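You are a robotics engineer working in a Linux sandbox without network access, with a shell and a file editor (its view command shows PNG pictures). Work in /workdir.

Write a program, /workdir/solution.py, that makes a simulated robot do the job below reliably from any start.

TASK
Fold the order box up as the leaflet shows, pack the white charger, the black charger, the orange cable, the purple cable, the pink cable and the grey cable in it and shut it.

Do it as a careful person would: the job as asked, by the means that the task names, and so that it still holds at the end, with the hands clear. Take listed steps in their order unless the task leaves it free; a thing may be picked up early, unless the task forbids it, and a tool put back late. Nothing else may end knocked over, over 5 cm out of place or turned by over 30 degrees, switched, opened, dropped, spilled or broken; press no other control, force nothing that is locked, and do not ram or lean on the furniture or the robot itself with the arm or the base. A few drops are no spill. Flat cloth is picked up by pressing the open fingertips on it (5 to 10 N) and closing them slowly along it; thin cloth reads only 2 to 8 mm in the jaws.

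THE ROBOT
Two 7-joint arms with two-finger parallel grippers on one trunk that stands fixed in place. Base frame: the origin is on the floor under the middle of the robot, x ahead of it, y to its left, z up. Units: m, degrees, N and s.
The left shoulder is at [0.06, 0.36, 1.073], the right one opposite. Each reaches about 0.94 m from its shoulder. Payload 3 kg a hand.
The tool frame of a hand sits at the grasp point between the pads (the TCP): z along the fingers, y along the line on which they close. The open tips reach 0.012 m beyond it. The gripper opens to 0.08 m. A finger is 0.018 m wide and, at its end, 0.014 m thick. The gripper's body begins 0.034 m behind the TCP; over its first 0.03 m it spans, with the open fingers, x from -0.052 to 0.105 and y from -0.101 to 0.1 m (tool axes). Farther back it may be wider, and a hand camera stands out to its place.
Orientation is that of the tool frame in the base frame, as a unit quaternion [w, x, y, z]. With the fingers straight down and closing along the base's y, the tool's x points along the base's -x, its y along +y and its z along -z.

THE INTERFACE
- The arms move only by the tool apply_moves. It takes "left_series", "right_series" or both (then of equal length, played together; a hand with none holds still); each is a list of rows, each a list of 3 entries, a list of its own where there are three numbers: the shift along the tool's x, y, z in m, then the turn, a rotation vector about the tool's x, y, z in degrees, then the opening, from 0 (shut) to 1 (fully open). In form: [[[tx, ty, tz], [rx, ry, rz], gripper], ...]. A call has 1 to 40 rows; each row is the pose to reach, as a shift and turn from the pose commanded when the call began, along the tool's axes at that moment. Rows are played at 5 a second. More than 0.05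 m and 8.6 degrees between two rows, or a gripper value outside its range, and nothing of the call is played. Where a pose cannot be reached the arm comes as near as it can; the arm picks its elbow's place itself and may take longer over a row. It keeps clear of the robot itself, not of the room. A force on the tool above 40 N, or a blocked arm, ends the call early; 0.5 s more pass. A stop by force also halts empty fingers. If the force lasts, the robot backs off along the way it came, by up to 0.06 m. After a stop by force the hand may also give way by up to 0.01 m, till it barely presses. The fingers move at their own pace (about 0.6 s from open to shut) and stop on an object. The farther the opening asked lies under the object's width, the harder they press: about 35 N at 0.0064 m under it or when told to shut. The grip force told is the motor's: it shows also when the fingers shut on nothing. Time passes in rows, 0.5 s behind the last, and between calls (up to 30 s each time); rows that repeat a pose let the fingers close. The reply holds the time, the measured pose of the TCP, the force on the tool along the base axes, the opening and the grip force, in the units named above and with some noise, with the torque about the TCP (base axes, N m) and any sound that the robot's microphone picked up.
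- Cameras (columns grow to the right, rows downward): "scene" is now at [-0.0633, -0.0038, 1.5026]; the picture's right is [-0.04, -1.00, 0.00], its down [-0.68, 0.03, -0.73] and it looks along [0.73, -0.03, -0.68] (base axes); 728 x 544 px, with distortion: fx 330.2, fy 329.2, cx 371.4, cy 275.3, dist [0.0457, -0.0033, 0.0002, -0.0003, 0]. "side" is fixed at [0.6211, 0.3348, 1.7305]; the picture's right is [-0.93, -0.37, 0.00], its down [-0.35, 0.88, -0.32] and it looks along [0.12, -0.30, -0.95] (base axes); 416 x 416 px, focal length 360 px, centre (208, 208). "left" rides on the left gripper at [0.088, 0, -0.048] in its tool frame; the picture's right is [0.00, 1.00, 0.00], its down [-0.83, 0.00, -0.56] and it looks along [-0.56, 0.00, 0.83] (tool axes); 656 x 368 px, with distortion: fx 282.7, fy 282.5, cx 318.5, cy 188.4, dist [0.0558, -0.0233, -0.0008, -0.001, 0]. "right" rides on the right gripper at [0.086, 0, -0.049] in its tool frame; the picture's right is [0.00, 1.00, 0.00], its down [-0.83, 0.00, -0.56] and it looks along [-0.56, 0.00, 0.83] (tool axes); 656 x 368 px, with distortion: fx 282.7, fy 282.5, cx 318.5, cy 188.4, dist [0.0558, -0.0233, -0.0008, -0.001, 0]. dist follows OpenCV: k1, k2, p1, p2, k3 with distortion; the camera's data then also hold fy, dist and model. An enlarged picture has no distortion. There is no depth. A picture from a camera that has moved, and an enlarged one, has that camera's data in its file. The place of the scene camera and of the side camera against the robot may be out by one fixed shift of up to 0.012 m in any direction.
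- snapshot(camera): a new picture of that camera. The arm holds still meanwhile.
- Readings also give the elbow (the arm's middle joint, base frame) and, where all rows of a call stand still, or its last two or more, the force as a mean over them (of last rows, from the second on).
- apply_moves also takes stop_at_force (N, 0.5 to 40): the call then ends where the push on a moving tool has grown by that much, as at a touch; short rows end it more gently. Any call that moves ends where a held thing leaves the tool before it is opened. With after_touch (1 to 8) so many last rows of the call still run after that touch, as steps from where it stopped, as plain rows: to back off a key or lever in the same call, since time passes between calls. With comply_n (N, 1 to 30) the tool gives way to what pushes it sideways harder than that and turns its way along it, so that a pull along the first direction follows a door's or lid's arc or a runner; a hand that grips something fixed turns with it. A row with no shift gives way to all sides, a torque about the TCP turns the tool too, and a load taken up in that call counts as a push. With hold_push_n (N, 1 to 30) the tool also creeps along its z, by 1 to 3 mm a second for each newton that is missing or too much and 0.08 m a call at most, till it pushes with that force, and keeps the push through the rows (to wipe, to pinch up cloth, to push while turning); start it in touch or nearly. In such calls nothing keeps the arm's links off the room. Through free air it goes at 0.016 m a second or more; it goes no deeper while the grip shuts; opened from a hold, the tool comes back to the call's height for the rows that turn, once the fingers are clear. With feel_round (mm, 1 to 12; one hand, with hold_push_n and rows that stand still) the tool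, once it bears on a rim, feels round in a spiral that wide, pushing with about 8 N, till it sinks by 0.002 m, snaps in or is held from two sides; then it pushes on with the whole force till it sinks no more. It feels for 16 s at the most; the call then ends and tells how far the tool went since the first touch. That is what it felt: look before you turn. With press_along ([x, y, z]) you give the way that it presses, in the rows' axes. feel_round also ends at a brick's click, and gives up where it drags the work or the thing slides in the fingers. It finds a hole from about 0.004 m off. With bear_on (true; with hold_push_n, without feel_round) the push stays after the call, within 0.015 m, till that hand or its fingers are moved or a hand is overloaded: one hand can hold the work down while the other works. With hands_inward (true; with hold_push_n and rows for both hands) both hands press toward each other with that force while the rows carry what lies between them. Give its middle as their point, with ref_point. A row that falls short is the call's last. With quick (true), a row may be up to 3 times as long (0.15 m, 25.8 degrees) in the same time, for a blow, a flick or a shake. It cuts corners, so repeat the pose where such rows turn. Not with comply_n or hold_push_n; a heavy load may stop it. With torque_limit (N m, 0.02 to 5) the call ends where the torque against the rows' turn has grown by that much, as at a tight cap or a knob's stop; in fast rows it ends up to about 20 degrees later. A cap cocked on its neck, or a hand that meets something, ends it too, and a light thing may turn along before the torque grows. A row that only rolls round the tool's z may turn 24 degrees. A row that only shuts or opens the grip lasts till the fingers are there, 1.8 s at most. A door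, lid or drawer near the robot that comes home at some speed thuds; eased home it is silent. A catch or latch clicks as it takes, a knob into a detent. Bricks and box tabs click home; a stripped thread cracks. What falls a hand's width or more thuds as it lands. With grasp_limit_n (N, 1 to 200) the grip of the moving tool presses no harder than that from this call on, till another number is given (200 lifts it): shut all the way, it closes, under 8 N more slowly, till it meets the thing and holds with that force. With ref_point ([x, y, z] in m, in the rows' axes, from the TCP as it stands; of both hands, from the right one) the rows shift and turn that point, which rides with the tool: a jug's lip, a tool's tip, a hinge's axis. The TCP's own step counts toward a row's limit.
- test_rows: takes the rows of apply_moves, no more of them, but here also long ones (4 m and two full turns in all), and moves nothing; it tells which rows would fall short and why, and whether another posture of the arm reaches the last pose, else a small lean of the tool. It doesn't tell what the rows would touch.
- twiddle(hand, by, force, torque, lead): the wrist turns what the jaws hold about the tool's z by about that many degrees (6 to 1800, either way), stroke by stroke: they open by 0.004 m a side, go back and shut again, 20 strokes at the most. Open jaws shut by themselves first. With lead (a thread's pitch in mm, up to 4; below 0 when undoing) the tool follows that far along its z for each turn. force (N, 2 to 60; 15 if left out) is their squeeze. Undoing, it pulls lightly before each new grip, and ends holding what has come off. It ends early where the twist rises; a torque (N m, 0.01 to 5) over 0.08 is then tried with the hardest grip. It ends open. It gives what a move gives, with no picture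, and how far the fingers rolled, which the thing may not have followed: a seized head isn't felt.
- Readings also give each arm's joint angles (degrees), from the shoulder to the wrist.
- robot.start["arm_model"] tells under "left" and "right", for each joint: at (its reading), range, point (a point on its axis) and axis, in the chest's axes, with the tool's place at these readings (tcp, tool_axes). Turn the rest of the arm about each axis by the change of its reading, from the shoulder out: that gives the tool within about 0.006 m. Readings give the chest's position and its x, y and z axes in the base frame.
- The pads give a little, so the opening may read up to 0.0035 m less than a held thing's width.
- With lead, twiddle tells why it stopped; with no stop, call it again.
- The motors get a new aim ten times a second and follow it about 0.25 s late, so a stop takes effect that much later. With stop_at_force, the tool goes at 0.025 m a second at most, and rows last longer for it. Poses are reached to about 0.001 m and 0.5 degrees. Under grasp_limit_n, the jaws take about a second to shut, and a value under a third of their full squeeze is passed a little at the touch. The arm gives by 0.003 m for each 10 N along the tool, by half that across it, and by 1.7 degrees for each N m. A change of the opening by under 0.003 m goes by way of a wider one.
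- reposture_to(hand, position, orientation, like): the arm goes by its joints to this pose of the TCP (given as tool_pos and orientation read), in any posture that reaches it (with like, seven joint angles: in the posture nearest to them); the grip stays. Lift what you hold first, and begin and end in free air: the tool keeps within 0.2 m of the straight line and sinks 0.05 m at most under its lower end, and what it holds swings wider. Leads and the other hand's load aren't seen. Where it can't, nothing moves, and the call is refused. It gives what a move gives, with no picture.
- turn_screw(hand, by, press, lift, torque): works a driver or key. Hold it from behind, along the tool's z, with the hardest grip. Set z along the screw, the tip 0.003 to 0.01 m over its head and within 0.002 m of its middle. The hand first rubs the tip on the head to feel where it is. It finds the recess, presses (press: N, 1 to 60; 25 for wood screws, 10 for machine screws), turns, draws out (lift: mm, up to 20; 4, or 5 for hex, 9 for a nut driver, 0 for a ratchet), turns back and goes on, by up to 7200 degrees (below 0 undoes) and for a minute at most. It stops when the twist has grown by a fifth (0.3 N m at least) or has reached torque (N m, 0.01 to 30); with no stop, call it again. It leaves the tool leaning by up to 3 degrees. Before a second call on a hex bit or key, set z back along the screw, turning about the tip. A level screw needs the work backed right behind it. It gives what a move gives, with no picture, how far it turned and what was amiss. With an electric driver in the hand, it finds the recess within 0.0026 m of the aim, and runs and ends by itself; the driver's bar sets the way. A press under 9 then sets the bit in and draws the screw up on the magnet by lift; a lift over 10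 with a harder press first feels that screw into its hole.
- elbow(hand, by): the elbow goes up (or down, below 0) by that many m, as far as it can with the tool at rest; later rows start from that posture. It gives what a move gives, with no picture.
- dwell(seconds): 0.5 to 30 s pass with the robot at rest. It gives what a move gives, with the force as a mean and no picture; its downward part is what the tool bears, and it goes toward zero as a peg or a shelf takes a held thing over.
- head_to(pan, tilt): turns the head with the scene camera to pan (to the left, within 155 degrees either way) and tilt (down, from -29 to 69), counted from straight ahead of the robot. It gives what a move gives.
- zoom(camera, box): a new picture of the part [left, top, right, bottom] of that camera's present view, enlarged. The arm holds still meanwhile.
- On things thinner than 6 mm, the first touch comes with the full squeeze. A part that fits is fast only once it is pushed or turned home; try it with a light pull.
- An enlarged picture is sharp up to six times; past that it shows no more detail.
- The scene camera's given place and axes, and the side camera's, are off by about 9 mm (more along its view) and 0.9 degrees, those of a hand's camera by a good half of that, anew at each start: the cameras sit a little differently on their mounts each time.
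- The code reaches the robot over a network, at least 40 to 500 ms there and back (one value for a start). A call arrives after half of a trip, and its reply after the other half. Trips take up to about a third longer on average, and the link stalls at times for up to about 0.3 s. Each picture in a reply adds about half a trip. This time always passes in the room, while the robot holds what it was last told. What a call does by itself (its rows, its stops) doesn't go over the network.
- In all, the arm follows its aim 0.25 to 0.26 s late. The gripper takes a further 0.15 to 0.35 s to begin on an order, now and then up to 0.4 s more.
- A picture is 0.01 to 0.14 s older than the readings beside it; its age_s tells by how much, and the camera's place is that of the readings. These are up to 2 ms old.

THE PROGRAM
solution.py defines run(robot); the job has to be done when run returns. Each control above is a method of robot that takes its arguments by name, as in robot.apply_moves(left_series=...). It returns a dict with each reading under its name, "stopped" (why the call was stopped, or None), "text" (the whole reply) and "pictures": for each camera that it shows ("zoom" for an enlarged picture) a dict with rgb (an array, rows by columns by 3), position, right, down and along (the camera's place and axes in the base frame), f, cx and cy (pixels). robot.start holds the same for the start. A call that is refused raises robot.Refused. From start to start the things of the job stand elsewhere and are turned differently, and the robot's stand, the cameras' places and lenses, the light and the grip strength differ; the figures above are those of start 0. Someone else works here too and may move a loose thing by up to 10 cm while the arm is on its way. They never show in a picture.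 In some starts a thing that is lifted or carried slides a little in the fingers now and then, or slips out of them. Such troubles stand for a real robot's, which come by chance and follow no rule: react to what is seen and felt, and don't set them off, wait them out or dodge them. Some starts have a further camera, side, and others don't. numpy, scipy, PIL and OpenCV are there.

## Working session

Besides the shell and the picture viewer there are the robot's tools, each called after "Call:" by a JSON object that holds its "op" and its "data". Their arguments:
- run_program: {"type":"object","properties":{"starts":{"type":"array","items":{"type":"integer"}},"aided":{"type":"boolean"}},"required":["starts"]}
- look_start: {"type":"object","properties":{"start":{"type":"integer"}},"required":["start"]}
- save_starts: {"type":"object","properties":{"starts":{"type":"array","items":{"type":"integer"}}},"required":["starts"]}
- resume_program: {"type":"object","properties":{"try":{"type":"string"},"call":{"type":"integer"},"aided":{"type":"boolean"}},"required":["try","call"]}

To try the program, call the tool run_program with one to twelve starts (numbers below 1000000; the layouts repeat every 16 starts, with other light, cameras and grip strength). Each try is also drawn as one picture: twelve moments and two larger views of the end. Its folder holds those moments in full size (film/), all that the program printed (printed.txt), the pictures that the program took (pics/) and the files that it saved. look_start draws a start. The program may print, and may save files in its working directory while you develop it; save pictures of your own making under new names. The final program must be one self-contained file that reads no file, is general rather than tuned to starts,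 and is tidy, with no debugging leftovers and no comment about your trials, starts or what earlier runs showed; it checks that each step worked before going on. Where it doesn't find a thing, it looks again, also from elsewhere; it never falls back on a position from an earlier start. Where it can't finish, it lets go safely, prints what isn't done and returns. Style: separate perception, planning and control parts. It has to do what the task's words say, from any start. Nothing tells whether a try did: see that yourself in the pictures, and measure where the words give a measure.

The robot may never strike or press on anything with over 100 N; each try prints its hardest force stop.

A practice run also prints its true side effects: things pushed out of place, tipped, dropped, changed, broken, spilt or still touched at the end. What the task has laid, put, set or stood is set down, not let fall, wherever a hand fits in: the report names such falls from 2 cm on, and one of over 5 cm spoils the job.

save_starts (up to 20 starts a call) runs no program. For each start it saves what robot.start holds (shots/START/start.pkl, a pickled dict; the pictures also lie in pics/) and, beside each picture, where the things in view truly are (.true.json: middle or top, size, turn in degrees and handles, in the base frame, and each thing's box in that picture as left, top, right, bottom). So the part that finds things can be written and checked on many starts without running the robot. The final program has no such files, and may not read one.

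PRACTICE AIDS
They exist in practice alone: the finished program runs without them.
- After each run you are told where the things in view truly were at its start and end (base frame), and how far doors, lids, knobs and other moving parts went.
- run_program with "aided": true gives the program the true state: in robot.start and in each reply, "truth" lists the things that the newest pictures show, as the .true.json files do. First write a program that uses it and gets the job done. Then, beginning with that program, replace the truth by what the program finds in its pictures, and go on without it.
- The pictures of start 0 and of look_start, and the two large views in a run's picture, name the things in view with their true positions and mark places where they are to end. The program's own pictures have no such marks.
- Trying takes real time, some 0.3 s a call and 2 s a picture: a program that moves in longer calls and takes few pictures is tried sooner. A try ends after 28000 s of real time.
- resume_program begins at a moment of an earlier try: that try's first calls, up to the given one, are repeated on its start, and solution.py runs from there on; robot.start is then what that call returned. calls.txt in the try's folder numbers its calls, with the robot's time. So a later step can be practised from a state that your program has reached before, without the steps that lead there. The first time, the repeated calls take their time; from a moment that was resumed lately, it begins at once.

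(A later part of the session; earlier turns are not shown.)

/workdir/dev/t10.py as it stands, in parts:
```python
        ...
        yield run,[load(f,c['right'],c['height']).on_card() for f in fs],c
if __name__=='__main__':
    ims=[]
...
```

```bash
cd /workdir && sed -n 381,720p src/e_job.py
```

```text
    def level(self, hand, pose, like):
        """Brings a hand that points down into the level posture, above the pose."""
        if self.arms.told[hand].R[2, 2] < -0.6:
            self.arms.reposture(hand, pose._replace(p=np.r_[pose.p[:2], max(
                pose.p[2] + 100, self.frame.origin[2] + 150)]), like)

    def slide_blank(self):
        """Slides the blank to where both hands reach all of it."""
        place, arms, goal = self.place, self.arms, folding_place(self.place.table)
        place.travel(**at_ends(self.frame, 110, 8))
        place.see_box()
        start = self.frame
        arms.move(step=25, **together([at_ends(start, 12, 8)]))
        arms.move(step=4, settle=2, **together(
            [at_ends(start, OVER_TABLE, out) for out in (8, 8, 2, 0, -2)]))
        arms.move(step=10, swing=2.5, settle=1, **together(
            [at_ends(start.blend(goal, share), OVER_TABLE, -2) for share in np.linspace(0, 1, 9)]))
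        self.expect({}, goal)
        arms.move(step=3, **together([at_ends(goal, 1, 4), at_ends(goal, 8, 8)]))

    def blank_in_place(self):
        self.place.travel(**at_ends(self.frame, 110, 8))
        self.place.see_box(reach=30)
        return self.frame.near(folding_place(self.place.table), 12, 4)

    def look_from_ends(self, hinges=(), options=()):
        self.place.travel(level=80, **{hand: pressing(self.frame, hand, 100) for hand in HANDS})
        self.place.see_box(hinges=hinges, options=options, reach=25)

    def drag(self, holding, layers, goal):
        """Grips a wall with the right hand, and brings the box to the goal."""
        place, arms, start = self.place, self.arms, self.frame
        place.park("left")
        place.travel(level=75, right=holding(start, True, 75))
        arms.move(step=12, settle=1, right=[holding(start, True)])
        arms.move(settle=4, right=[holding(start, False)])
        if not self.holds("right", layers):
            raise Failed("the wall is not in the fingers")
        arms.move(step=15, swing=4, settle=2, right=[
            holding(start.blend(goal, share), False, 23) for share in np.linspace(0.1, 1, 10)])
        self.expect({}, goal)

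    def keep_blank_in_place(self):
        goal = folding_place(self.place.table)
        if self.frame.near(goal, 14, 5):
            return
        if self.box.angle(("side", -1)) > 40:
            self.drag(holding_side, 1, goal)
            self.arms.move(settle=3, right=[holding_side(goal, True)])
        elif self.box.angle(("side", -1)) < 10:
            self.slide_blank()
        self.look_from_ends(self.SIDES)
        if not self.frame.near(goal, 30, 9):
            raise Failed("the box has shifted")

    def stands(self, sx):
        """A side is bent no further once an ear of it is folded in."""
        return (self.box.angle(("side", sx)) > 63
                or max(self.box.angle(("ear", sx, sy)) for sy in SIGNS) > 45)

    def raise_sides(self):
        self.keep_blank_in_place()
        place, arms, frame = self.place, self.arms, self.frame
        for hand, holder in (("right", "left"), ("left", "right")):
            hinge = ("side", SIDE[hand])
            if self.stands(SIDE[hand]):
                continue
            path = raise_side(frame, hand, self.box.angle(hinge))
            place.travel(level=70, **{hand: path[0], holder: on_base(frame, holder, 70)})
            arms.move(step=20, **{hand: path[1:2], holder: [on_base(frame, holder, 12)]})
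            arms.move(step=4, settle=1, **{holder: [on_base(frame, holder, -9)]})
            arms.move(step=9, **{hand: path[2:11]})
            arms.move(step=9, **{hand: path[11:]})
            arms.move(step=4, **{holder: [on_base(frame, holder, 8)]})
            self.expect({hinge: 75, **{("ear", SIDE[hand], sy): -3 for sy in SIGNS}})

    def sides_stand(self):
        self.look_from_ends(self.SIDES)
        return all(map(self.stands, SIGNS))

    def fold_ears(self, sy):
        if not all(map(self.stands, SIGNS)):
            self.raise_sides()
            if not self.sides_stand():
                return
        self.keep_blank_in_place()
        arms, frame = self.arms, self.frame
        holder, hand = HANDS[::-sy]
        arms.move(step=25, **{holder: [pressing(frame, holder, 12)]})
        arms.move(step=4, settle=1, **{holder: [pressing(frame, holder, -2.5)]})
        for sx in SIGNS:
            if self.box.angle(("ear", sx, sy)) <= 75:
                path = fold_ear(frame, sx, sy)
                arms.move(settle=1, **{hand: path[:1]})
                arms.move(step=9, swing=8.4, **{hand: path[1:]})
                self.expect({("ear", sx, sy): 91})
        arms.move(step=4, **{holder: [pressing(frame, holder, 8)]})

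    def ears_in(self, sy):
        ears = [("ear", sx, sy) for sx in SIGNS]
        self.look_from_ends(self.SIDES + ears)
        return min(map(self.box.angle, ears)) > 75

    def fold_front(self):
        self.keep_blank_in_place()
        arms, frame, clicks = self.arms, self.frame, self.arms.clicks
        hold = bridge(frame)
        arms.move(left=hold[:2], right=[behind_front(frame, -197, z, -5) for z in (70, 40)])
        arms.move(step=3, settle=2, left=hold[2:])
        if self.box.angle("rim") < 20:
            arms.move(step=15, right=[behind_front(frame, -197, 12, -5)])
            arms.move(step=3, settle=2, right=[behind_front(frame, -196, ON_TABLE, -5)])
            arms.move(right=crease_rim(frame))
            arms.move(step=12, right=[behind_front(frame, -150, 75, 25),
                                      behind_front(frame, -195, 70, 0, 30)])
        arms.move(step=20, settle=1, right=[behind_front(frame, -195, 12, 0, 30)])
        arms.move(step=6, right=roll_front(frame))
        arms.move(left=[hold[0], frame.down(0, 130, 70, -90, FULL_GAP, about_x=-25)])
        arms.move(step=4, settle=2, right=[astride_front(frame, -67, -89, 27),
                                           astride_front(frame, -65, -89, 18)])
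        arms.move(step=4, settle=5, right=[frame.down(0, -82, 18)])
        if self.holds("right", layers=3):
            arms.grip(right=0, settle=4, grasp_limit_n=9)
            for z in (6, -2, -5, -7, -9, -11):
                if arms.clicks < clicks + 2:
                    arms.move(step=4, settle=2, right=[frame.down(0, -82, z)])
            self.front_presses += 1
            self.tabs_home = arms.clicks >= clicks + 2 or self.front_presses > 1
        arms.grip(right=24, grasp_limit_n=200)
        arms.move(step=10, right=[frame.down(0, -83, z, gap=24) for z in (18, 80)])

    def front_locked(self):
        self.look_from_ends(options=self.FRONTS)
        return self.tabs_home and self.box.angle("front") > 80

    def hold_tray(self):
        self.drag(holding_front, 3, packing_place(self.place.table))
        self.place.see_box(["scene"])

    def leave_tray(self):
        self.arms.grip(right=30)
        self.arms.move(right=[holding_front(self.frame, True, 90),
                              self.frame.down(-200, -20, 200, gap=60)])

    def keep_tray_in_place(self):
        if not self.frame.near(packing_place(self.place.table), 25, 7):
            self.hold_tray()
            self.leave_tray()

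    def crease_lid(self):
        self.hold_tray()
        arms, frame = self.arms, self.frame
        arms.lower_elbow("right", SHOULDERS["right"][2] + 75)    # the lid must pass the forearm
        back, lid, flap = map(self.box.angle, ("back", "lid", "flap"))
        ready = at_flap(frame, back, lid, flap, 50, 50)
        self.level("left", ready, self.AT_FLAP)
        arms.move(step=25, settle=1, left=[ready, at_flap(frame, back, lid, flap, 50)])
        arms.grip(left=0, settle=4)
        if not self.holds("left"):
            raise Failed("the flap is not in the fingers")
        self.expect({"flap": 25})
        arms.move(left=crease_back_and_flap(frame, back, flap))
        if self.holds("left"):
            self.expect({"back": 27, "lid": 4, "flap": 58})
        arms.move(left=[at_flap(frame, 48, 1, 63, 24)] * 4 + [at_flap(frame, 48, 1, 63, 24, 110)])
        self.leave_tray()

    def lid_creased(self):
        self.place.see_box(["scene"], ["back"])
        return self.box.angle("flap") > 45

    def crease_wings(self):
        self.keep_tray_in_place()
        arms, box = self.arms, self.box
        for hand in HANDS:
            self.level(hand, at_wing(box, hand, 0, 60, 100), self.AT_WING[hand])
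        aside = arms.told["left"]._replace(p=box.frame.to_base([230, 230, 180]))
        arms.move(settle=1, left=[aside, at_wing(box, "left", 0, 60, 60)],
                  right=[at_wing(box, "right", 0, 60, 60)])
        self.place.see_box(self.ALL_CAMERAS, ["back"])
        box = self.box
        angles = {hand: box.angle(("wing", side)) for hand, side in SIDE.items()}
        arms.move(step=25, settle=1, **{
            hand: [at_wing(box, hand, angle, 60, out) for out in (60, 0)]
            for hand, angle in angles.items()})
        arms.grip(left=0, right=0, settle=4)
        if not all(map(self.holds, HANDS)):
            raise Failed("the wings are not in the fingers")
        for hand, angle in angles.items():
            arms.move(step=30, **{hand: crease_wing(box, hand, angle) + leave_wing(box, hand)})
            self.expect({("wing", SIDE[hand]): 51})

    def wings_creased(self):
        self.place.park(*HANDS)
        self.place.see_box(["scene"], ["back"] + self.WINGS)
        return min(map(self.box.angle, self.WINGS)) > 35

    def swing_lid(self):
        place, arms = self.place, self.arms
        place.park(*HANDS)
        place.see_box(["scene"], ["back"])
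        if self.box.angle("back") + self.box.angle("lid") < 100:
            self.keep_tray_in_place()
        ready = clamping(self.frame, [(self.box.angle("back"), self.box.angle("lid"), 200, 0, 22)])
        for hand in HANDS:
            self.level(hand, ready[hand][0], self.AT_LID[hand])
        arms.move(settle=1, **ready)
        place.see_box(self.ALL_CAMERAS, ["back", "lid"] + self.WINGS)
        frame, back, lid = self.frame, self.box.angle("back"), self.box.angle("lid")
        arms.move(step=25, **clamping(frame, [(back, lid, 125, 0, 14)]))
        arms.move(step=5, settle=3, **clamping(frame, [
            (back, lid, 103, 0, 14), (back, lid, 88, 0, 22), (back, lid, 84, 0, 22)]))
        arms.move(step=12, settle=3, **swing_lid(self.box))
        self.expect(self.LIDS[0], frame.moved(0, -39))
        arms.move(step=10, **clamping(frame, [(90, 68, x, -40, 22) for x in (95, 120)]))
        arms.move(settle=1, **{
            hand: [Pose(frame.to_base([200 * side, 0, 250]), arms.told[hand].R, 0)]
            for hand, side in SIDE.items()})

    def wings_inside(self):
        self.place.see_box(self.ALL_CAMERAS, ["lid"] + self.WINGS, self.LIDS)
        return self.box.angle("back") > 80 and min(map(self.box.angle, self.WINGS)) > 72

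    def tuck_flap(self):
        place, arms, frame = self.place, self.arms, self.frame
        aside = shifted(against_flap(frame, 24, 35, 30), -90 * frame.R[:, 0])
        self.expect(both("wing", 87))
        arms.reposture("left", on_top(frame, 23, 10, 170), self.ON_TOP)
        self.level("right", aside, self.AT_LID["right"])
        arms.move(settle=3, left=[on_top(frame, 23, 40, 80)], right=[aside])
        place.see_box(self.ALL_CAMERAS, ["lid"])
        frame = self.frame
        arms.move(step=25, left=[on_top(frame, 23, 6, 40), on_top(frame, 23, 6, 10)],
                  right=[against_flap(frame, 24, 35, 30), against_flap(frame, 24, 35, 10)])
        arms.move(step=4, settle=2, left=[on_top(frame, 21, 1)])
        arms.move(step=4, settle=2,
                  right=[against_flap(frame, 24 - a / 25, a) for a in range(35, 101, 5)])
        for slope in (18, 15, 12):
            arms.move(step=3, settle=2, left=[on_top(frame, slope, 0, -6)],
                      right=[against_flap(frame, slope, 100, -1)])
        arms.move(step=12, right=[against_flap(frame, 12, 90, 25)])
        arms.move(right=[aside])
        short = place.feel("left", on_top(frame, 0, -1, -8), force=20)
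        if short < 8:
            self.expect({"lid": 90, "flap": 90})
        arms.move(step=25, left=[on_top(frame, 0, 5, 10 + short), on_top(frame, 0, 30, 100)])

    def shut(self):
        self.place.park(*HANDS)
        self.place.see_box(["scene"], ["lid"])
        return self.box.angle("lid") > 84


Step = namedtuple("Step", "title act worked folds", defaults=[()])


class Job:
    """Takes the steps in their order, and goes on only when a step is seen to have worked."""

    TRIES = 6

    def __init__(self, robot):
        self.place = place = Workplace(robot)
        self.packer, self.folder = packer, folder = Packer(place), Folder(place)
        self.steps = [
            Step("find the things", place.survey, lambda: place.table is not None),
            Step("make room", packer.make_room, packer.room_made),
            Step("lay out the blank", folder.slide_blank, folder.blank_in_place),
            Step("raise the sides", folder.raise_sides, folder.sides_stand),
            *[Step(f"fold in the {end} ears", partial(folder.fold_ears, sy),
                   partial(folder.ears_in, sy)) for end, sy in (("front", -1), ("back", 1))],
            Step("fold the front wall", folder.fold_front, folder.front_locked, folder.FRONTS),
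            Step("crease the back wall and the flap", folder.crease_lid, folder.lid_creased),
            Step("crease the lid's wings", folder.crease_wings, folder.wings_creased),
            *[Step(f"pack the {name}", packer.pack_next, partial(packer.packed_up_to, name))
              for name in GOODS],
            Step("swing the lid over", folder.swing_lid, folder.wings_inside, folder.LIDS),
            Step("tuck in the flap", folder.tuck_flap, folder.shut)]

    def withdraw(self):
        """Sets down what is held, and takes the hands away."""
        with suppress(Slipped):
            self.packer.put_back()
        self.place.let_go()
        self.place.park(*HANDS)

    def recover(self, step):
        self.withdraw()
        if self.place.table is not None:
            self.place.find_box(step.folds)
            self.place.find_goods(self.packer.loose())

    def attempt(self, step):
        upset = False
        for _ in range(self.TRIES):
            try:
                if upset:
                    self.recover(step)
                    if step.worked():
                        return True
                step.act()
                if step.worked():
                    return True
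                upset = False
                print(f"Not done yet: {step.title}.")
            except Failed as trouble:
                upset = True
                print(f"Trouble while trying to {step.title}: {trouble}.")
        return False

    def run(self):
        while self.steps and self.attempt(self.steps[0]):
            del self.steps[0]
        if not self.steps:
            print("The box is folded, packed and shut.")
            return
        for _ in range(3):
            with suppress(Failed):
                self.withdraw()
                break
        print("Not done: " + "; ".join(step.title for step in self.steps) + ".")


def run(robot):
    Job(robot).run()
```

```bash
cd /workdir && dev/mk final && wc -l solution.py && grep -nE "open\(|truth|pickle|imwrite|TODO|debug" solution.py; cp solution.py /tmp/solution_final_a.py
```

```text
2144 solution.py
```

Call:
{"op": "run_program", "data": {"starts": [208,209,210,211,212,213,214,215]}}

```text
start 208: the program ran to its end; ended at 699 s after 296 calls; force stops 0; side effects: none; picture: runs/066_start208/film.png
truly, at the start (base frame, m): order box middle [0.697, 0.087, 0.741], turned 17.0 degrees; white charger middle [0.812, -0.158, 0.752], turned -73.0 degrees; order box inside top [0.697, 0.089, 0.743], turned 17.0 degrees; black charger middle [0.664, -0.298, 0.752], turned -172.0 degrees; orange cable middle [0.587, -0.272, 0.749], turned -72.0 degrees; purple cable middle [0.751, -0.308, 0.749], turned 64.0 degrees; pink cable middle [0.883, -0.32, 0.749], turned 123.0 degrees; grey cable middle [0.719, -0.163, 0.749], turned -174.0 degrees; order box left back ear middle [0.553, 0.16, 0.741], turned to 0.0 degrees (shut 90.0, open 0.0); order box left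 side middle [0.586, 0.054, 0.741], turned to 0.0 degrees (shut 90.0, open 0.0); order box left lid wing middle [0.531, 0.268, 0.741], turned to 0.0 degrees (shut 90.0, open 0.0); order box back wall middle [0.665, 0.194, 0.741], turned to -0.0 degrees (shut 90.0, open 0.0); order box left front ear middle [0.618, -0.054, 0.741], turned to -0.0 degrees (shut 90.0, open 0.0); order box lid middle [0.634, 0.296, 0.741], turned to 0.0 degrees (shut 90.0, open 0.0); order box front wall middle [0.73, -0.02, 0.741], turned to -0.0 degrees (shut 90.0, open 0.0); order box wall top middle [0.738, -0.047, 0.741], turned to -0.0 degrees (shut 90.0, open 0.0)
truly, at the end (base frame, m): order box middle [0.681, 0.041, 0.741], turned 72.0 degrees; white charger middle [0.733, 0.089, 0.755], turned -16.0 degrees; order box inside top [0.679, 0.042, 0.743], turned 72.0 degrees; black charger middle [0.658, 0.109, 0.755], turned 162.0 degrees; orange cable middle [0.697, -0.027, 0.752], turned -16.0 degrees; purple cable middle [0.623, -0.005, 0.752], turned -19.0 degrees; pink cable middle [0.715, 0.029, 0.752], turned 162.0 degrees; grey cable middle [0.639, 0.05, 0.752], turned 163.0 degrees
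truly, parts that move: order box left back ear turns from 90 (shut) to 0 (open) degrees: 0 at the start, -1.1 to 135.5 on the way, 90 at the end; order box left side turns from 90 (shut) to 0 (open) degrees: 0 at the start, -0.1 to 89.4 on the way, 89.3 at the end; order box left lid wing turns from 90 (shut) to 0 (open) degrees: 0 at the start, 0 to 103.2 on the way, 87.8 at the end; order box back wall turns from 90 (shut) to 0 (open) degrees: -0 at the start, -0.7 to 90.5 on the way, 90.4 at the end; order box left front ear turns from 90 (shut) to 0 (open) degrees: -0 at the start, -1.1 to 131.4 on the way, 89.6 at the end; order box lid turns from 90 (shut) to 0 (open) degrees: 0 at the start, 0 to 91 on the way, 91 at the end; order box front wall turns from 90 (shut) to 0 (open) degrees: -0 at the start, -0 to 90 on the way, 89.5 at the end; order box wall top turns from 90 (shut) to 0 (open) degrees: -0 at the start, -0.2 to 80.5 on the way, 78.3 at the end
Trouble while trying to pack the purple cable: stopped in row 22 (right hand): the held thing left the tool; the commanded pose is now the measured one.
The box is folded, packed and shut.

start 209: the program ran to its end; ended at 873 s after 376 calls; force stops 0; side effects: none; picture: runs/066_start209/film.png
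truly, at the start (base frame, m): order box middle [0.669, 0.149, 0.741], turned 2.0 degrees; white charger middle [0.869, 0.11, 0.752], turned 164.0 degrees; order box inside top [0.669, 0.15, 0.743], turned 2.0 degrees; black charger middle [0.734, -0.145, 0.752], turned -77.0 degrees; orange cable middle [0.653, -0.133, 0.749], turned -156.0 degrees; purple cable middle [0.727, -0.284, 0.749], turned -46.0 degrees; pink cable middle [0.868, -0.15, 0.749], turned 40.0 degrees; grey cable middle [0.833, -0.068, 0.749], turned -165.0 degrees; order box left side middle [0.553, 0.144, 0.741], turned to 0.0 degrees (shut 90.0, open 0.0); order box left back ear middle [0.548, 0.255, 0.741], turned to 0.0 degrees (shut 90.0, open 0.0); order box back wall middle [0.665, 0.26, 0.741], turned to -0.0 degrees (shut 90.0, open 0.0); order box left front ear middle [0.558, 0.031, 0.741], turned to -0.0 degrees (shut 90.0, open 0.0); order box left lid wing middle [0.554, 0.365, 0.741], turned to 0.0 degrees (shut 90.0, open 0.0); order box front wall middle [0.674, 0.037, 0.741], turned to -0.0 degrees (shut 90.0, open 0.0); order box lid middle [0.66, 0.367, 0.741], turned to 0.0 degrees (shut 90.0, open 0.0); order box wall top middle [0.675, 0.008, 0.741], turned to -0.0 degrees (shut 90.0, open 0.0)
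truly, at the end (base frame, m): order box middle [0.688, 0.036, 0.741], turned 72.0 degrees; white charger middle [0.738, 0.081, 0.755], turned 161.0 degrees; order box inside top [0.686, 0.036, 0.743], turned 72.0 degrees; black charger middle [0.669, 0.104, 0.755], turned 162.0 degrees; orange cable middle [0.705, -0.035, 0.752], turned 161.0 degrees; purple cable middle [0.629, -0.009, 0.752], turned -20.0 degrees; pink cable middle [0.722, 0.023, 0.752], turned -18.0 degrees; grey cable middle [0.648, 0.044, 0.752], turned 163.0 degrees
truly, parts that move: order box left side turns from 90 (shut) to 0 (open) degrees: 0 at the start, -0.1 to 89.4 on the way, 89.4 at the end; order box left back ear turns from 90 (shut) to 0 (open) degrees: 0 at the start, -3.1 to 132.6 on the way, 89.8 at the end; order box back wall turns from 90 (shut) to 0 (open) degrees: -0 at the start, -0.9 to 90.5 on the way, 90.4 at the end; order box left front ear turns from 90 (shut) to 0 (open) degrees: -0 at the start, -3.1 to 135 on the way, 89.6 at the end; order box left lid wing turns from 90 (shut) to 0 (open) degrees: 0 at the start, -0.3 to 98.7 on the way, 87.9 at the end; order box front wall turns from 90 (shut) to 0 (open) degrees: -0 at the start, -0 to 90.2 on the way, 89.6 at the end; order box lid turns from 90 (shut) to 0 (open) degrees: 0 at the start, 0 to 92 on the way, 92 at the end; order box wall top turns from 90 (shut) to 0 (open) degrees: -0 at the start, -0.2 to 80.4 on the way, 77.6 at the end
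Trouble while trying to make room: the orange cable is not in the fingers.
Not done yet: make room.
Not done yet: make room.
Trouble while trying to pack the white charger: stopped in row 4 (right hand): the held thing left the tool; the commanded pose is now the measured one.
The box is folded, packed and shut.

start 210: the program ran to its end; ended at 785 s after 295 calls; force stops 2, the hardest at 41 N; side effects: none; picture: runs/066_start210/film.png
truly, at the start (base frame, m): order box middle [0.726, 0.013, 0.741], turned 8.0 degrees; white charger middle [0.91, -0.201, 0.752], turned -64.0 degrees; order box inside top [0.725, 0.014, 0.743], turned 8.0 degrees; black charger middle [0.62, -0.296, 0.752], turned -2.0 degrees; orange cable middle [0.661, -0.453, 0.749], turned -118.0 degrees; purple cable middle [0.867, -0.306, 0.749], turned -79.0 degrees; pink cable middle [0.776, -0.293, 0.749], turned 168.0 degrees; grey cable middle [0.639, -0.378, 0.749], turned 163.0 degrees; order box left back ear middle [0.595, 0.106, 0.741], turned to 0.0 degrees (shut 90.0, open 0.0); order box left side middle [0.61, -0.004, 0.741], turned to 0.0 degrees (shut 90.0, open 0.0); order box left lid wing middle [0.589, 0.217, 0.741], turned to 0.0 degrees (shut 90.0, open 0.0); order box back wall middle [0.71, 0.123, 0.741], turned to -0.0 degrees (shut 90.0, open 0.0); order box left front ear middle [0.626, -0.115, 0.741], turned to -0.0 degrees (shut 90.0, open 0.0); order box lid middle [0.695, 0.229, 0.741], turned to 0.0 degrees (shut 90.0, open 0.0); order box front wall middle [0.742, -0.098, 0.741], turned to -0.0 degrees (shut 90.0, open 0.0); order box lid flap middle [0.68, 0.33, 0.741], turned to 0.0 degrees (shut 90.0, open 0.0)
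truly, at the end (base frame, m): order box middle [0.677, 0.032, 0.741], turned 66.0 degrees; white charger middle [0.734, 0.072, 0.755], turned -22.0 degrees; order box inside top [0.675, 0.032, 0.743], turned 66.0 degrees; black charger middle [0.659, 0.103, 0.755], turned -20.0 degrees; orange cable middle [0.685, -0.037, 0.752], turned 155.0 degrees; purple cable middle [0.616, -0.01, 0.752], turned -22.0 degrees; pink cable middle [0.708, 0.015, 0.752], turned 157.0 degrees; grey cable middle [0.636, 0.045, 0.752], turned 158.0 degrees; bench brush middle [0.275, 0.925, 0.797], turned 0.0 degrees
truly, parts that move: order box left back ear turns from 90 (shut) to 0 (open) degrees: 0 at the start, -2.7 to 132.6 on the way, 90 at the end; order box left side turns from 90 (shut) to 0 (open) degrees: 0 at the start, 0 to 89.2 on the way, 89.2 at the end; order box left lid wing turns from 90 (shut) to 0 (open) degrees: 0 at the start, 0 to 98.9 on the way, 87.8 at the end; order box back wall turns from 90 (shut) to 0 (open) degrees: -0 at the start, -1 to 90.5 on the way, 90.3 at the end; order box left front ear turns from 90 (shut) to 0 (open) degrees: -0 at the start, -2.7 to 135.1 on the way, 89.6 at the end; order box lid turns from 90 (shut) to 0 (open) degrees: 0 at the start, 0 to 90.3 on the way, 90.3 at the end; order box front wall turns from 90 (shut) to 0 (open) degrees: -0 at the start, -0.1 to 90.3 on the way, 89.5 at the end; order box lid flap turns from 90 (shut) to 0 (open) degrees: 0 at the start, 0 to 110.6 on the way, 95.7 at the end
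Trouble while trying to tuck in the flap: stopped in row 5 (left hand): the force on the tool passed its limit at 41 N (the readings are from after the stop); the commanded pose is now the measured one.
The box is folded, packed and shut.

start 211: the program ran to its end; ended at 747 s after 315 calls; force stops 0; side effects: none; picture: runs/066_start211/film.png
truly, at the start (base frame, m): order box middle [0.667, 0.199, 0.741], turned 15.0 degrees; white charger middle [0.649, -0.103, 0.752], turned 89.0 degrees; order box inside top [0.667, 0.201, 0.743], turned 15.0 degrees; black charger middle [0.734, -0.161, 0.752], turned -172.0 degrees; orange cable middle [0.575, -0.068, 0.749], turned 19.0 degrees; purple cable middle [0.64, -0.221, 0.749], turned -27.0 degrees; pink cable middle [0.874, -0.061, 0.749], turned -123.0 degrees; grey cable middle [0.856, -0.151, 0.749], turned -60.0 degrees; order box left side middle [0.554, 0.169, 0.741], turned to 0.0 degrees (shut 90.0, open 0.0); order box left back ear middle [0.526, 0.277, 0.741], turned to 0.0 degrees (shut 90.0, open 0.0); order box left front ear middle [0.583, 0.061, 0.741], turned to -0.0 degrees (shut 90.0, open 0.0); order box back wall middle [0.639, 0.307, 0.741], turned to -0.0 degrees (shut 90.0, open 0.0); order box front wall middle [0.695, 0.091, 0.741], turned to -0.0 degrees (shut 90.0, open 0.0); order box left lid wing middle [0.508, 0.386, 0.741], turned to 0.0 degrees (shut 90.0, open 0.0); order box wall top middle [0.703, 0.063, 0.741], turned to -0.0 degrees (shut 90.0, open 0.0); order box inner wall middle [0.71, 0.036, 0.741], turned to -0.0 degrees (shut 90.0, open 0.0)
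truly, at the end (base frame, m): order box middle [0.681, 0.035, 0.741], turned 70.0 degrees; white charger middle [0.739, 0.079, 0.755], turned -18.0 degrees; order box inside top [0.68, 0.036, 0.743], turned 70.0 degrees; black charger middle [0.663, 0.105, 0.755], turned 160.0 degrees; orange cable middle [0.696, -0.033, 0.752], turned -20.0 degrees; purple cable middle [0.622, -0.007, 0.752], turned -20.0 degrees; pink cable middle [0.716, 0.019, 0.752], turned 160.0 degrees; grey cable middle [0.642, 0.048, 0.752], turned -19.0 degrees
truly, parts that move: order box left side turns from 90 (shut) to 0 (open) degrees: 0 at the start, -0.1 to 89.4 on the way, 89.4 at the end; order box left back ear turns from 90 (shut) to 0 (open) degrees: 0 at the start, -3.1 to 132 on the way, 90 at the end; order box left front ear turns from 90 (shut) to 0 (open) degrees: -0 at the start, -3.1 to 134.5 on the way, 89.6 at the end; order box back wall turns from 90 (shut) to 0 (open) degrees: -0 at the start, -0.9 to 90.5 on the way, 90.4 at the end; order box front wall turns from 90 (shut) to 0 (open) degrees: -0 at the start, -0.2 to 90.2 on the way, 89.6 at the end; order box left lid wing turns from 90 (shut) to 0 (open) degrees: 0 at the start, -0.1 to 99.9 on the way, 87.9 at the end; order box wall top turns from 90 (shut) to 0 (open) degrees: -0 at the start, -0.2 to 80.1 on the way, 76.8 at the end; order box inner wall turns from 90 (shut) to 0 (open) degrees: -0 at the start, -0 to 113.4 on the way, 102.1 at the end
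The box is folded, packed and shut.

start 212: the program ran to its end; ended at 765 s after 319 calls; force stops 0; side effects: none; picture: runs/066_start212/film.png
truly, at the start (base frame, m): order box middle [0.72, 0.254, 0.741], turned 3.0 degrees; white charger middle [0.635, -0.139, 0.752], turned 113.0 degrees; order box inside top [0.72, 0.255, 0.743], turned 3.0 degrees; black charger middle [0.625, -0.252, 0.752], turned -76.0 degrees; orange cable middle [0.765, 0.004, 0.749], turned -164.0 degrees; purple cable middle [0.829, -0.16, 0.749], turned -136.0 degrees; pink cable middle [0.707, -0.265, 0.749], turned 157.0 degrees; grey cable middle [0.6, -0.055, 0.749], turned 114.0 degrees; order box left side middle [0.603, 0.248, 0.741], turned to 0.0 degrees (shut 90.0, open 0.0); order box left front ear middle [0.608, 0.136, 0.741], turned to -0.0 degrees (shut 90.0, open 0.0); order box front wall middle [0.725, 0.142, 0.741], turned to -0.0 degrees (shut 90.0, open 0.0); order box wall top middle [0.726, 0.113, 0.741], turned to -0.0 degrees (shut 90.0, open 0.0); order box inner wall middle [0.727, 0.086, 0.741], turned to -0.0 degrees (shut 90.0, open 0.0); order box left back ear middle [0.598, 0.359, 0.741], turned to 0.0 degrees (shut 90.0, open 0.0); order box back wall middle [0.715, 0.365, 0.741], turned to -0.0 degrees (shut 90.0, open 0.0); order box right side middle [0.836, 0.259, 0.741], turned to 0.0 degrees (shut 90.0, open 0.0)
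truly, at the end (base frame, m): order box middle [0.684, 0.033, 0.741], turned 71.0 degrees; white charger middle [0.733, 0.077, 0.755], turned 161.0 degrees; order box inside top [0.682, 0.033, 0.743], turned 71.0 degrees; black charger middle [0.662, 0.102, 0.755], turned -18.0 degrees; orange cable middle [0.698, -0.036, 0.752], turned 159.0 degrees; purple cable middle [0.625, -0.011, 0.752], turned 161.0 degrees; pink cable middle [0.717, 0.019, 0.752], turned 161.0 degrees; grey cable middle [0.644, 0.044, 0.752], turned -19.0 degrees
truly, parts that move: order box left side turns from 90 (shut) to 0 (open) degrees: 0 at the start, -0.2 to 89.3 on the way, 89.3 at the end; order box left front ear turns from 90 (shut) to 0 (open) degrees: -0 at the start, -1.6 to 132.5 on the way, 89.6 at the end; order box front wall turns from 90 (shut) to 0 (open) degrees: -0 at the start, -0.1 to 90.3 on the way, 89.6 at the end; order box wall top turns from 90 (shut) to 0 (open) degrees: -0 at the start, -0.2 to 80 on the way, 76.1 at the end; order box inner wall turns from 90 (shut) to 0 (open) degrees: -0 at the start, -0 to 116.2 on the way, 102.8 at the end; order box left back ear turns from 90 (shut) to 0 (open) degrees: 0 at the start, -1.6 to 133.1 on the way, 89.8 at the end; order box back wall turns from 90 (shut) to 0 (open) degrees: -0 at the start, -1 to 90.5 on the way, 90.3 at the end; order box right side turns from 90 (shut) to 0 (open) degrees: 0 at the start, 0 to 89.3 on the way, 89.3 at the end
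Trouble while trying to pack the purple cable: the purple cable is not in the fingers.
The box is folded, packed and shut.

start 213: the program ran to its end; ended at 822 s after 340 calls; force stops 0; side effects: none; picture: runs/066_start213/film.png
truly, at the start (base frame, m): order box middle [0.711, 0.138, 0.741], turned 10.0 degrees; white charger middle [0.789, -0.126, 0.752], turned 116.0 degrees; order box inside top [0.711, 0.14, 0.743], turned 10.0 degrees; black charger middle [0.889, -0.17, 0.752], turned 133.0 degrees; orange cable middle [0.663, -0.181, 0.749], turned 133.0 degrees; purple cable middle [0.722, -0.305, 0.749], turned -42.0 degrees; pink cable middle [0.644, -0.074, 0.749], turned -25.0 degrees; grey cable middle [0.588, -0.163, 0.749], turned 80.0 degrees; order box left side middle [0.596, 0.118, 0.741], turned to 0.0 degrees (shut 90.0, open 0.0); order box back wall middle [0.691, 0.248, 0.741], turned to -0.0 degrees (shut 90.0, open 0.0); order box left back ear middle [0.576, 0.227, 0.741], turned to 0.0 degrees (shut 90.0, open 0.0); order box front wall middle [0.731, 0.028, 0.741], turned to -0.0 degrees (shut 90.0, open 0.0); order box left front ear middle [0.616, 0.007, 0.741], turned to -0.0 degrees (shut 90.0, open 0.0); order box lid middle [0.672, 0.353, 0.741], turned to 0.0 degrees (shut 90.0, open 0.0); order box left lid wing middle [0.566, 0.337, 0.741], turned to 0.0 degrees (shut 90.0, open 0.0); order box right side middle [0.826, 0.159, 0.741], turned to 0.0 degrees (shut 90.0, open 0.0)
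truly, at the end (base frame, m): order box middle [0.683, 0.033, 0.741], turned 70.0 degrees; white charger middle [0.735, 0.076, 0.755], turned 161.0 degrees; order box inside top [0.682, 0.033, 0.743], turned 70.0 degrees; black charger middle [0.665, 0.105, 0.755], turned 160.0 degrees; orange cable middle [0.697, -0.037, 0.752], turned 160.0 degrees; pink cable middle [0.717, 0.018, 0.752], turned -20.0 degrees; grey cable middle [0.641, 0.047, 0.752], turned -20.0 degrees
truly, parts that move: order box left side turns from 90 (shut) to 0 (open) degrees: 0 at the start, -0.1 to 89.4 on the way, 89.4 at the end; order box back wall turns from 90 (shut) to 0 (open) degrees: -0 at the start, -0.7 to 90.5 on the way, 90.3 at the end; order box left back ear turns from 90 (shut) to 0 (open) degrees: 0 at the start, -1.6 to 136.1 on the way, 89.8 at the end; order box front wall turns from 90 (shut) to 0 (open) degrees: -0 at the start, -0.1 to 90 on the way, 89.5 at the end; order box left front ear turns from 90 (shut) to 0 (open) degrees: -0 at the start, -1.6 to 132.4 on the way, 89.6 at the end; order box lid turns from 90 (shut) to 0 (open) degrees: 0 at the start, 0 to 91.9 on the way, 91.9 at the end; order box left lid wing turns from 90 (shut) to 0 (open) degrees: 0 at the start, 0 to 103.2 on the way, 87.9 at the end; order box right side turns from 90 (shut) to 0 (open) degrees: 0 at the start, 0 to 89.4 on the way, 89.4 at the end
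Trouble while trying to pack the white charger: the white charger is not in the fingers.
Trouble while trying to pack the white charger: stopped in row 17 (right hand): the held thing left the tool; the commanded pose is now the measured one.
The box is folded, packed and shut.

start 214: the program ran to its end; ended at 755 s after 314 calls; force stops 0; side effects: none; picture: runs/066_start214/film.png
truly, at the start (base frame, m): order box middle [0.689, 0.225, 0.741], turned 32.0 degrees; white charger middle [0.772, -0.1, 0.752], turned 76.0 degrees; order box inside top [0.688, 0.227, 0.743], turned 32.0 degrees; black charger middle [0.606, -0.207, 0.752], turned 35.0 degrees; orange cable middle [0.592, -0.018, 0.749], turned -131.0 degrees; purple cable middle [0.728, -0.208, 0.749], turned 46.0 degrees; pink cable middle [0.698, -0.019, 0.749], turned 5.0 degrees; grey cable middle [0.897, -0.146, 0.749], turned -89.0 degrees; order box left back ear middle [0.531, 0.259, 0.741], turned to 0.0 degrees (shut 90.0, open 0.0); order box left side middle [0.59, 0.164, 0.741], turned to 0.0 degrees (shut 90.0, open 0.0); order box back wall middle [0.63, 0.321, 0.741], turned to -0.0 degrees (shut 90.0, open 0.0); order box left lid wing middle [0.482, 0.358, 0.741], turned to 0.0 degrees (shut 90.0, open 0.0); order box lid middle [0.574, 0.411, 0.741], turned to -0.0 degrees (shut 90.0, open 0.0); order box left front ear middle [0.649, 0.069, 0.741], turned to -0.0 degrees (shut 90.0, open 0.0); order box front wall middle [0.748, 0.13, 0.741], turned to -0.0 degrees (shut 90.0, open 0.0); order box right back ear middle [0.73, 0.381, 0.741], turned to 0.0 degrees (shut 90.0, open 0.0)
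truly, at the end (base frame, m): order box middle [0.685, 0.034, 0.741], turned 70.0 degrees; white charger middle [0.74, 0.08, 0.755], turned -19.0 degrees; order box inside top [0.683, 0.035, 0.743], turned 70.0 degrees; black charger middle [0.666, 0.105, 0.755], turned -19.0 degrees; orange cable middle [0.7, -0.033, 0.752], turned 161.0 degrees; purple cable middle [0.626, -0.006, 0.752], turned -20.0 degrees; pink cable middle [0.717, 0.022, 0.752], turned -20.0 degrees; grey cable middle [0.645, 0.048, 0.752], turned 160.0 degrees
truly, parts that move: order box left back ear turns from 90 (shut) to 0 (open) degrees: 0 at the start, -3.6 to 132.2 on the way, 89.8 at the end; order box left side turns from 90 (shut) to 0 (open) degrees: 0 at the start, -0.1 to 89.3 on the way, 89.3 at the end; order box back wall turns from 90 (shut) to 0 (open) degrees: -0 at the start, -0.6 to 90.5 on the way, 90.3 at the end; order box left lid wing turns from 90 (shut) to 0 (open) degrees: 0 at the start, 0 to 99.8 on the way, 87.8 at the end; order box lid turns from 90 (shut) to 0 (open) degrees: -0 at the start, -0 to 91.3 on the way, 91.3 at the end; order box left front ear turns from 90 (shut) to 0 (open) degrees: -0 at the start, -3.6 to 134.2 on the way, 89.6 at the end; order box front wall turns from 90 (shut) to 0 (open) degrees: -0 at the start, -0 to 90.2 on the way, 89.6 at the end; order box right back ear turns from 90 (shut) to 0 (open) degrees: 0 at the start, -5.7 to 126.4 on the way, 89.8 at the end
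The box is folded, packed and shut.

start 215: the program ran to its end; ended at 751 s after 326 calls; force stops 0; side effects: none; picture: runs/066_start215/film.png
truly, at the start (base frame, m): order box middle [0.724, 0.103, 0.741], turned -4.0 degrees; white charger middle [0.82, -0.169, 0.752], turned -121.0 degrees; order box inside top [0.724, 0.105, 0.743], turned -4.0 degrees; black charger middle [0.598, -0.127, 0.752], turned 66.0 degrees; orange cable middle [0.76, -0.253, 0.749], turned -125.0 degrees; purple cable middle [0.902, -0.278, 0.749], turned 115.0 degrees; pink cable middle [0.703, -0.159, 0.749], turned -160.0 degrees; grey cable middle [0.635, -0.227, 0.749], turned -28.0 degrees; order box left back ear middle [0.615, 0.221, 0.741], turned to 0.0 degrees (shut 90.0, open 0.0); order box left side middle [0.607, 0.11, 0.741], turned to 0.0 degrees (shut 90.0, open 0.0); order box back wall middle [0.731, 0.214, 0.741], turned to -0.0 degrees (shut 90.0, open 0.0); order box left lid wing middle [0.632, 0.331, 0.741], turned to 0.0 degrees (shut 90.0, open 0.0); order box lid middle [0.738, 0.321, 0.741], turned to 0.0 degrees (shut 90.0, open 0.0); order box left front ear middle [0.6, -0.002, 0.741], turned to -0.0 degrees (shut 90.0, open 0.0); order box right back ear middle [0.847, 0.206, 0.741], turned to 0.0 degrees (shut 90.0, open 0.0); order box front wall middle [0.717, -0.009, 0.741], turned to -0.0 degrees (shut 90.0, open 0.0)
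truly, at the end (base frame, m): order box middle [0.684, 0.033, 0.741], turned 70.0 degrees; white charger middle [0.735, 0.079, 0.755], turned 161.0 degrees; order box inside top [0.683, 0.034, 0.743], turned 70.0 degrees; black charger middle [0.665, 0.103, 0.755], turned -17.0 degrees; orange cable middle [0.699, -0.034, 0.752], turned 160.0 degrees; purple cable middle [0.626, -0.009, 0.752], turned 161.0 degrees; pink cable middle [0.718, 0.021, 0.752], turned 161.0 degrees; grey cable middle [0.646, 0.044, 0.752], turned -19.0 degrees
truly, parts that move: order box left back ear turns from 90 (shut) to 0 (open) degrees: 0 at the start, -1.6 to 131.3 on the way, 89.9 at the end; order box left side turns from 90 (shut) to 0 (open) degrees: 0 at the start, -0.1 to 89.3 on the way, 89.3 at the end; order box back wall turns from 90 (shut) to 0 (open) degrees: -0 at the start, -0.9 to 90.5 on the way, 90.4 at the end; order box left lid wing turns from 90 (shut) to 0 (open) degrees: 0 at the start, 0 to 99.9 on the way, 87.8 at the end; order box lid turns from 90 (shut) to 0 (open) degrees: 0 at the start, 0 to 90.8 on the way, 90.8 at the end; order box left front ear turns from 90 (shut) to 0 (open) degrees: -0 at the start, -1.6 to 132 on the way, 89.6 at the end; order box right back ear turns from 90 (shut) to 0 (open) degrees: 0 at the start, -4.4 to 127.9 on the way, 89.9 at the end; order box front wall turns from 90 (shut) to 0 (open) degrees: -0 at the start, -0 to 90.6 on the way, 89.6 at the end
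Trouble while trying to make room: the pink cable is not in the fingers.
The box is folded, packed and shut.
```

View /workdir/runs/066_start210/film.png

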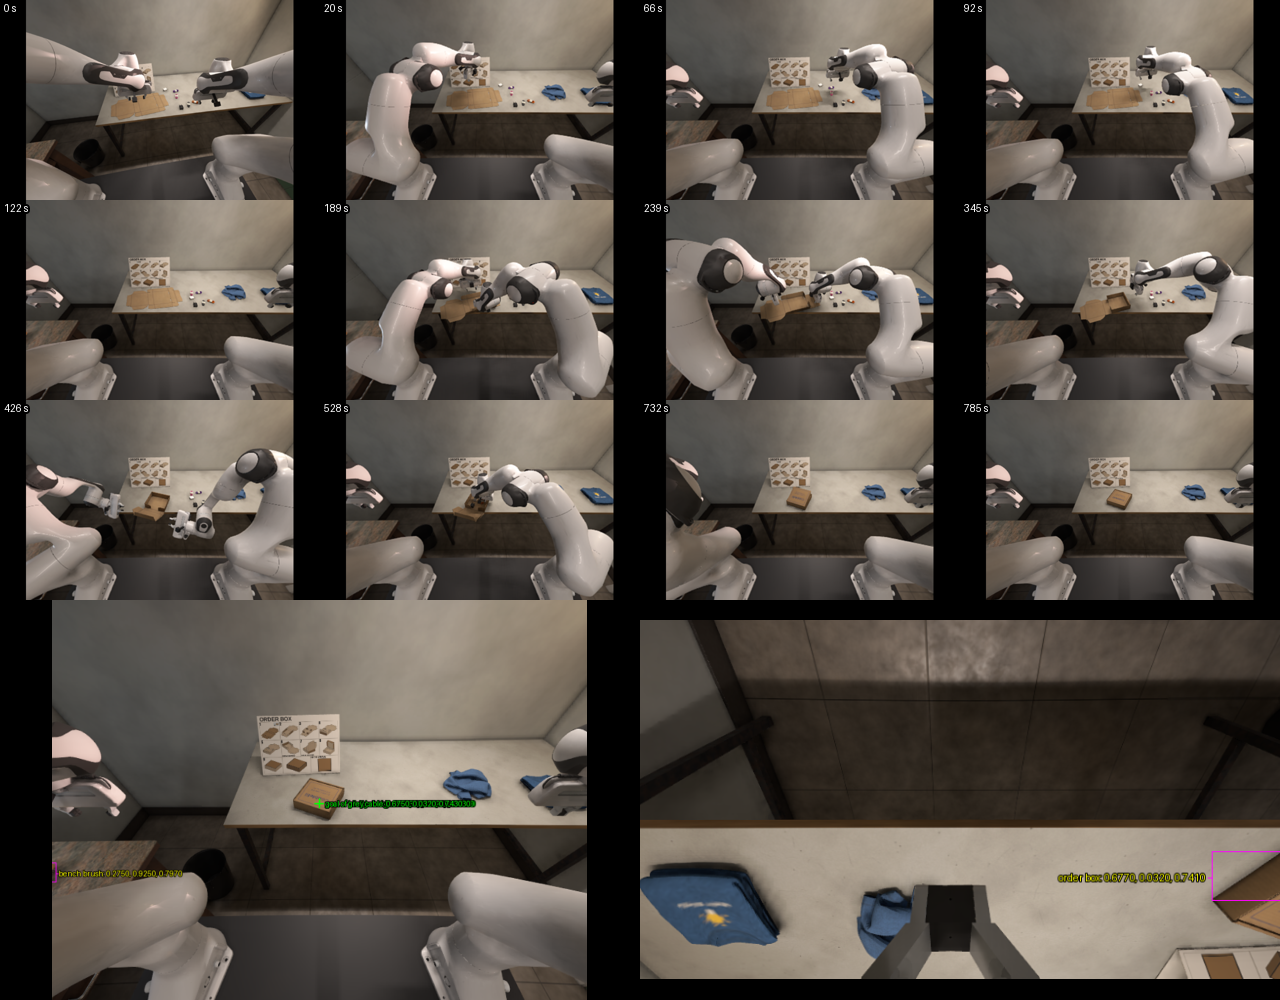

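```bash
cd /workdir; tail -45 runs/066_start210/calls.txt | cut -c1-260; ls runs/066_start210/pics | tail -24; ls runs/066_start213/pics | tail -30; cat dev/off.py | head -40
```

```text
251 694.3 s snapshot
252 694.9 s snapshot
253 695.5 s zoom
254 700.0 s reposture_to
255 702.7 s apply_moves
256 703.0 s snapshot
257 703.6 s snapshot
258 704.2 s zoom
259 706.9 s apply_moves
260 709.0 s apply_moves
261 713.7 s apply_moves
262 715.8 s apply_moves
263 717.5 s apply_moves
264 719.8 s apply_moves
265 721.0 s apply_moves
266 722.9 s apply_moves
267 726.6 s reposture_to
268 731.9 s apply_moves
269 734.0 s reposture_to
270 734.4 s zoom
271 735.1 s zoom
272 735.7 s zoom
273 739.1 s reposture_to
274 742.7 s reposture_to
275 744.8 s apply_moves
276 745.1 s snapshot
277 745.7 s snapshot
278 746.3 s zoom
279 749.1 s apply_moves
280 751.2 s apply_moves
281 755.9 s apply_moves
282 758.0 s apply_moves
283 759.9 s apply_moves
284 761.2 s apply_moves
285 763.3 s apply_moves
286 764.8 s apply_moves
287 766.3 s apply_moves
288 768.4 s apply_moves
289 770.3 s apply_moves
290 771.6 s apply_moves
291 773.1 s apply_moves
292 776.6 s reposture_to
293 781.9 s apply_moves
294 784.2 s reposture_to
295 784.5 s zoom
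298_right.json
298_right.png
299_zoom.json
299_zoom.png
302_left.json
302_left.png
303_right.json
303_right.png
304_zoom.json
304_zoom.png
317_zoom.json
317_zoom.png
318_zoom.json
318_zoom.png
319_zoom.json
319_zoom.png
323_left.json
323_left.png
324_right.json
324_right.png
325_zoom.json
325_zoom.png
343_zoom.json
343_zoom.png
334_zoom.json
334_zoom.png
339_right.json
339_right.png
350_right.json
350_right.png
351_zoom.json
351_zoom.png
354_zoom.json
354_zoom.png
358_left.json
358_left.png
359_right.json
359_right.png
360_zoom.json
360_zoom.png
368_left.json
368_left.png
369_right.json
369_right.png
370_zoom.json
370_zoom.png
373_left.json
373_left.png
374_right.json
374_right.png
375_zoom.json
375_zoom.png
392_zoom.json
392_zoom.png
import glob,pickle,time,sys
for f in sorted(glob.glob('/workdir/src/*.py')): exec(compile(open(f).read(),f,'exec'))
np.set_printoptions(precision=2,suppress=True,linewidth=220)
def load(f,mount=np.zeros(6),h=740):
    d=pickle.load(open(f,'rb')); d['pic']['rgb']=cv2.imdecode(d['pic']['rgb'],1)
    v=View(d['camera'],d['pic'],mount); v.balance(v.grey(h)); v.d=d; return v
def tframe(d,n='order box'):
    t=d['truth'][n]; return Frame(t['centre'][0]*1000,t['centre'][1]*1000,740,t['yaw'])
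def draw(v,box,reach=3):
    im=np.clip(v.colour*190,0,255).astype(np.uint8)[:,:,::-1].copy()
    cs,_=cv2.findContours(v.card.astype(np.uint8),cv2.RETR_LIST,cv2.CHAIN_APPROX_NONE); cv2.drawContours(im,cs,-1,(255,128,0),1)
    for o in face_outlines(v,box): cv2.polylines(im,[np.round(v.project(o)*8).astype(np.int32)],True,(0,0,255),1,cv2.LINE_AA,3)
    for e in Rim(v,box,reach).edge: cv2.circle(im,tuple(int(x) for x in np.round(e)),1,(0,255,0),-1)
    return im
def mont(ims,cols,out='/tmp/a.png',scale=1):
    W=max(i.shape[1] for i in ims); rows=[]
    for k in range(0,len(ims),cols):
        H=max(i.shape[0] for i in ims[k:k+cols]); r=np.zeros((H,W*cols,3),np.uint8)
        for j,i in enumerate(ims[k:k+cols]): r[:i.shape[0],j*W:j*W+i.shape[1]]=i if i.ndim==3 else i[...,None]
        rows.append(r)
    cv2.imwrite(out,cv2.resize(np.vstack(rows),None,fx=scale,fy=scale,interpolation=cv2.INTER_AREA))
```

```bash
cd /workdir && cat > /tmp/m.py <<'E'
import sys,glob,cv2,numpy as np
def mont(ims,cols,out='/tmp/a.png',scale=1):
    W=max(i.shape[1] for i in ims); rows=[]
    for k in range(0,len(ims),cols):
        H=max(i.shape[0] for i in ims[k:k+cols]); r=np.zeros((H,W*cols,3),np.uint8)
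        for j,i in enumerate(ims[k:k+cols]): r[:i.shape[0],j*W:j*W+i.shape[1]]=i
        rows.append(r)
    cv2.imwrite(out,cv2.resize(np.vstack(rows),None,fx=scale,fy=scale,interpolation=cv2.INTER_AREA))
if __name__=='__main__':
    cols,scale=int(sys.argv[1]),float(sys.argv[2]); ims=[]
    for f in sys.argv[3:]:
        im=cv2.imread(f); cv2.putText(im,'/'.join(f.split('/')[-3::2]),(5,20),0,0.7,(0,255,255),2); ims.append(im)
    mont(ims,cols,scale=scale)
E
P=runs/066_start210/pics; python3 /tmp/m.py 3 0.75 $P/302_left.png $P/303_right.png $P/304_zoom.png $P/323_left.png $P/324_right.png $P/325_zoom.png $P/299_zoom.png $P/319_zoom.png $P/343_zoom.png; ls runs/066_start210 runs/066_start210/film
```

```text
runs/066_start210:
calls.txt
film
film.png
pics
printed.txt
solution.py

runs/066_start210/film:
00_0s.png
01_20s.png
02_66s.png
03_92s.png
04_122s.png
05_189s.png
06_239s.png
07_345s.png
08_426s.png
09_528s.png
10_732s.png
11_785s.png
```

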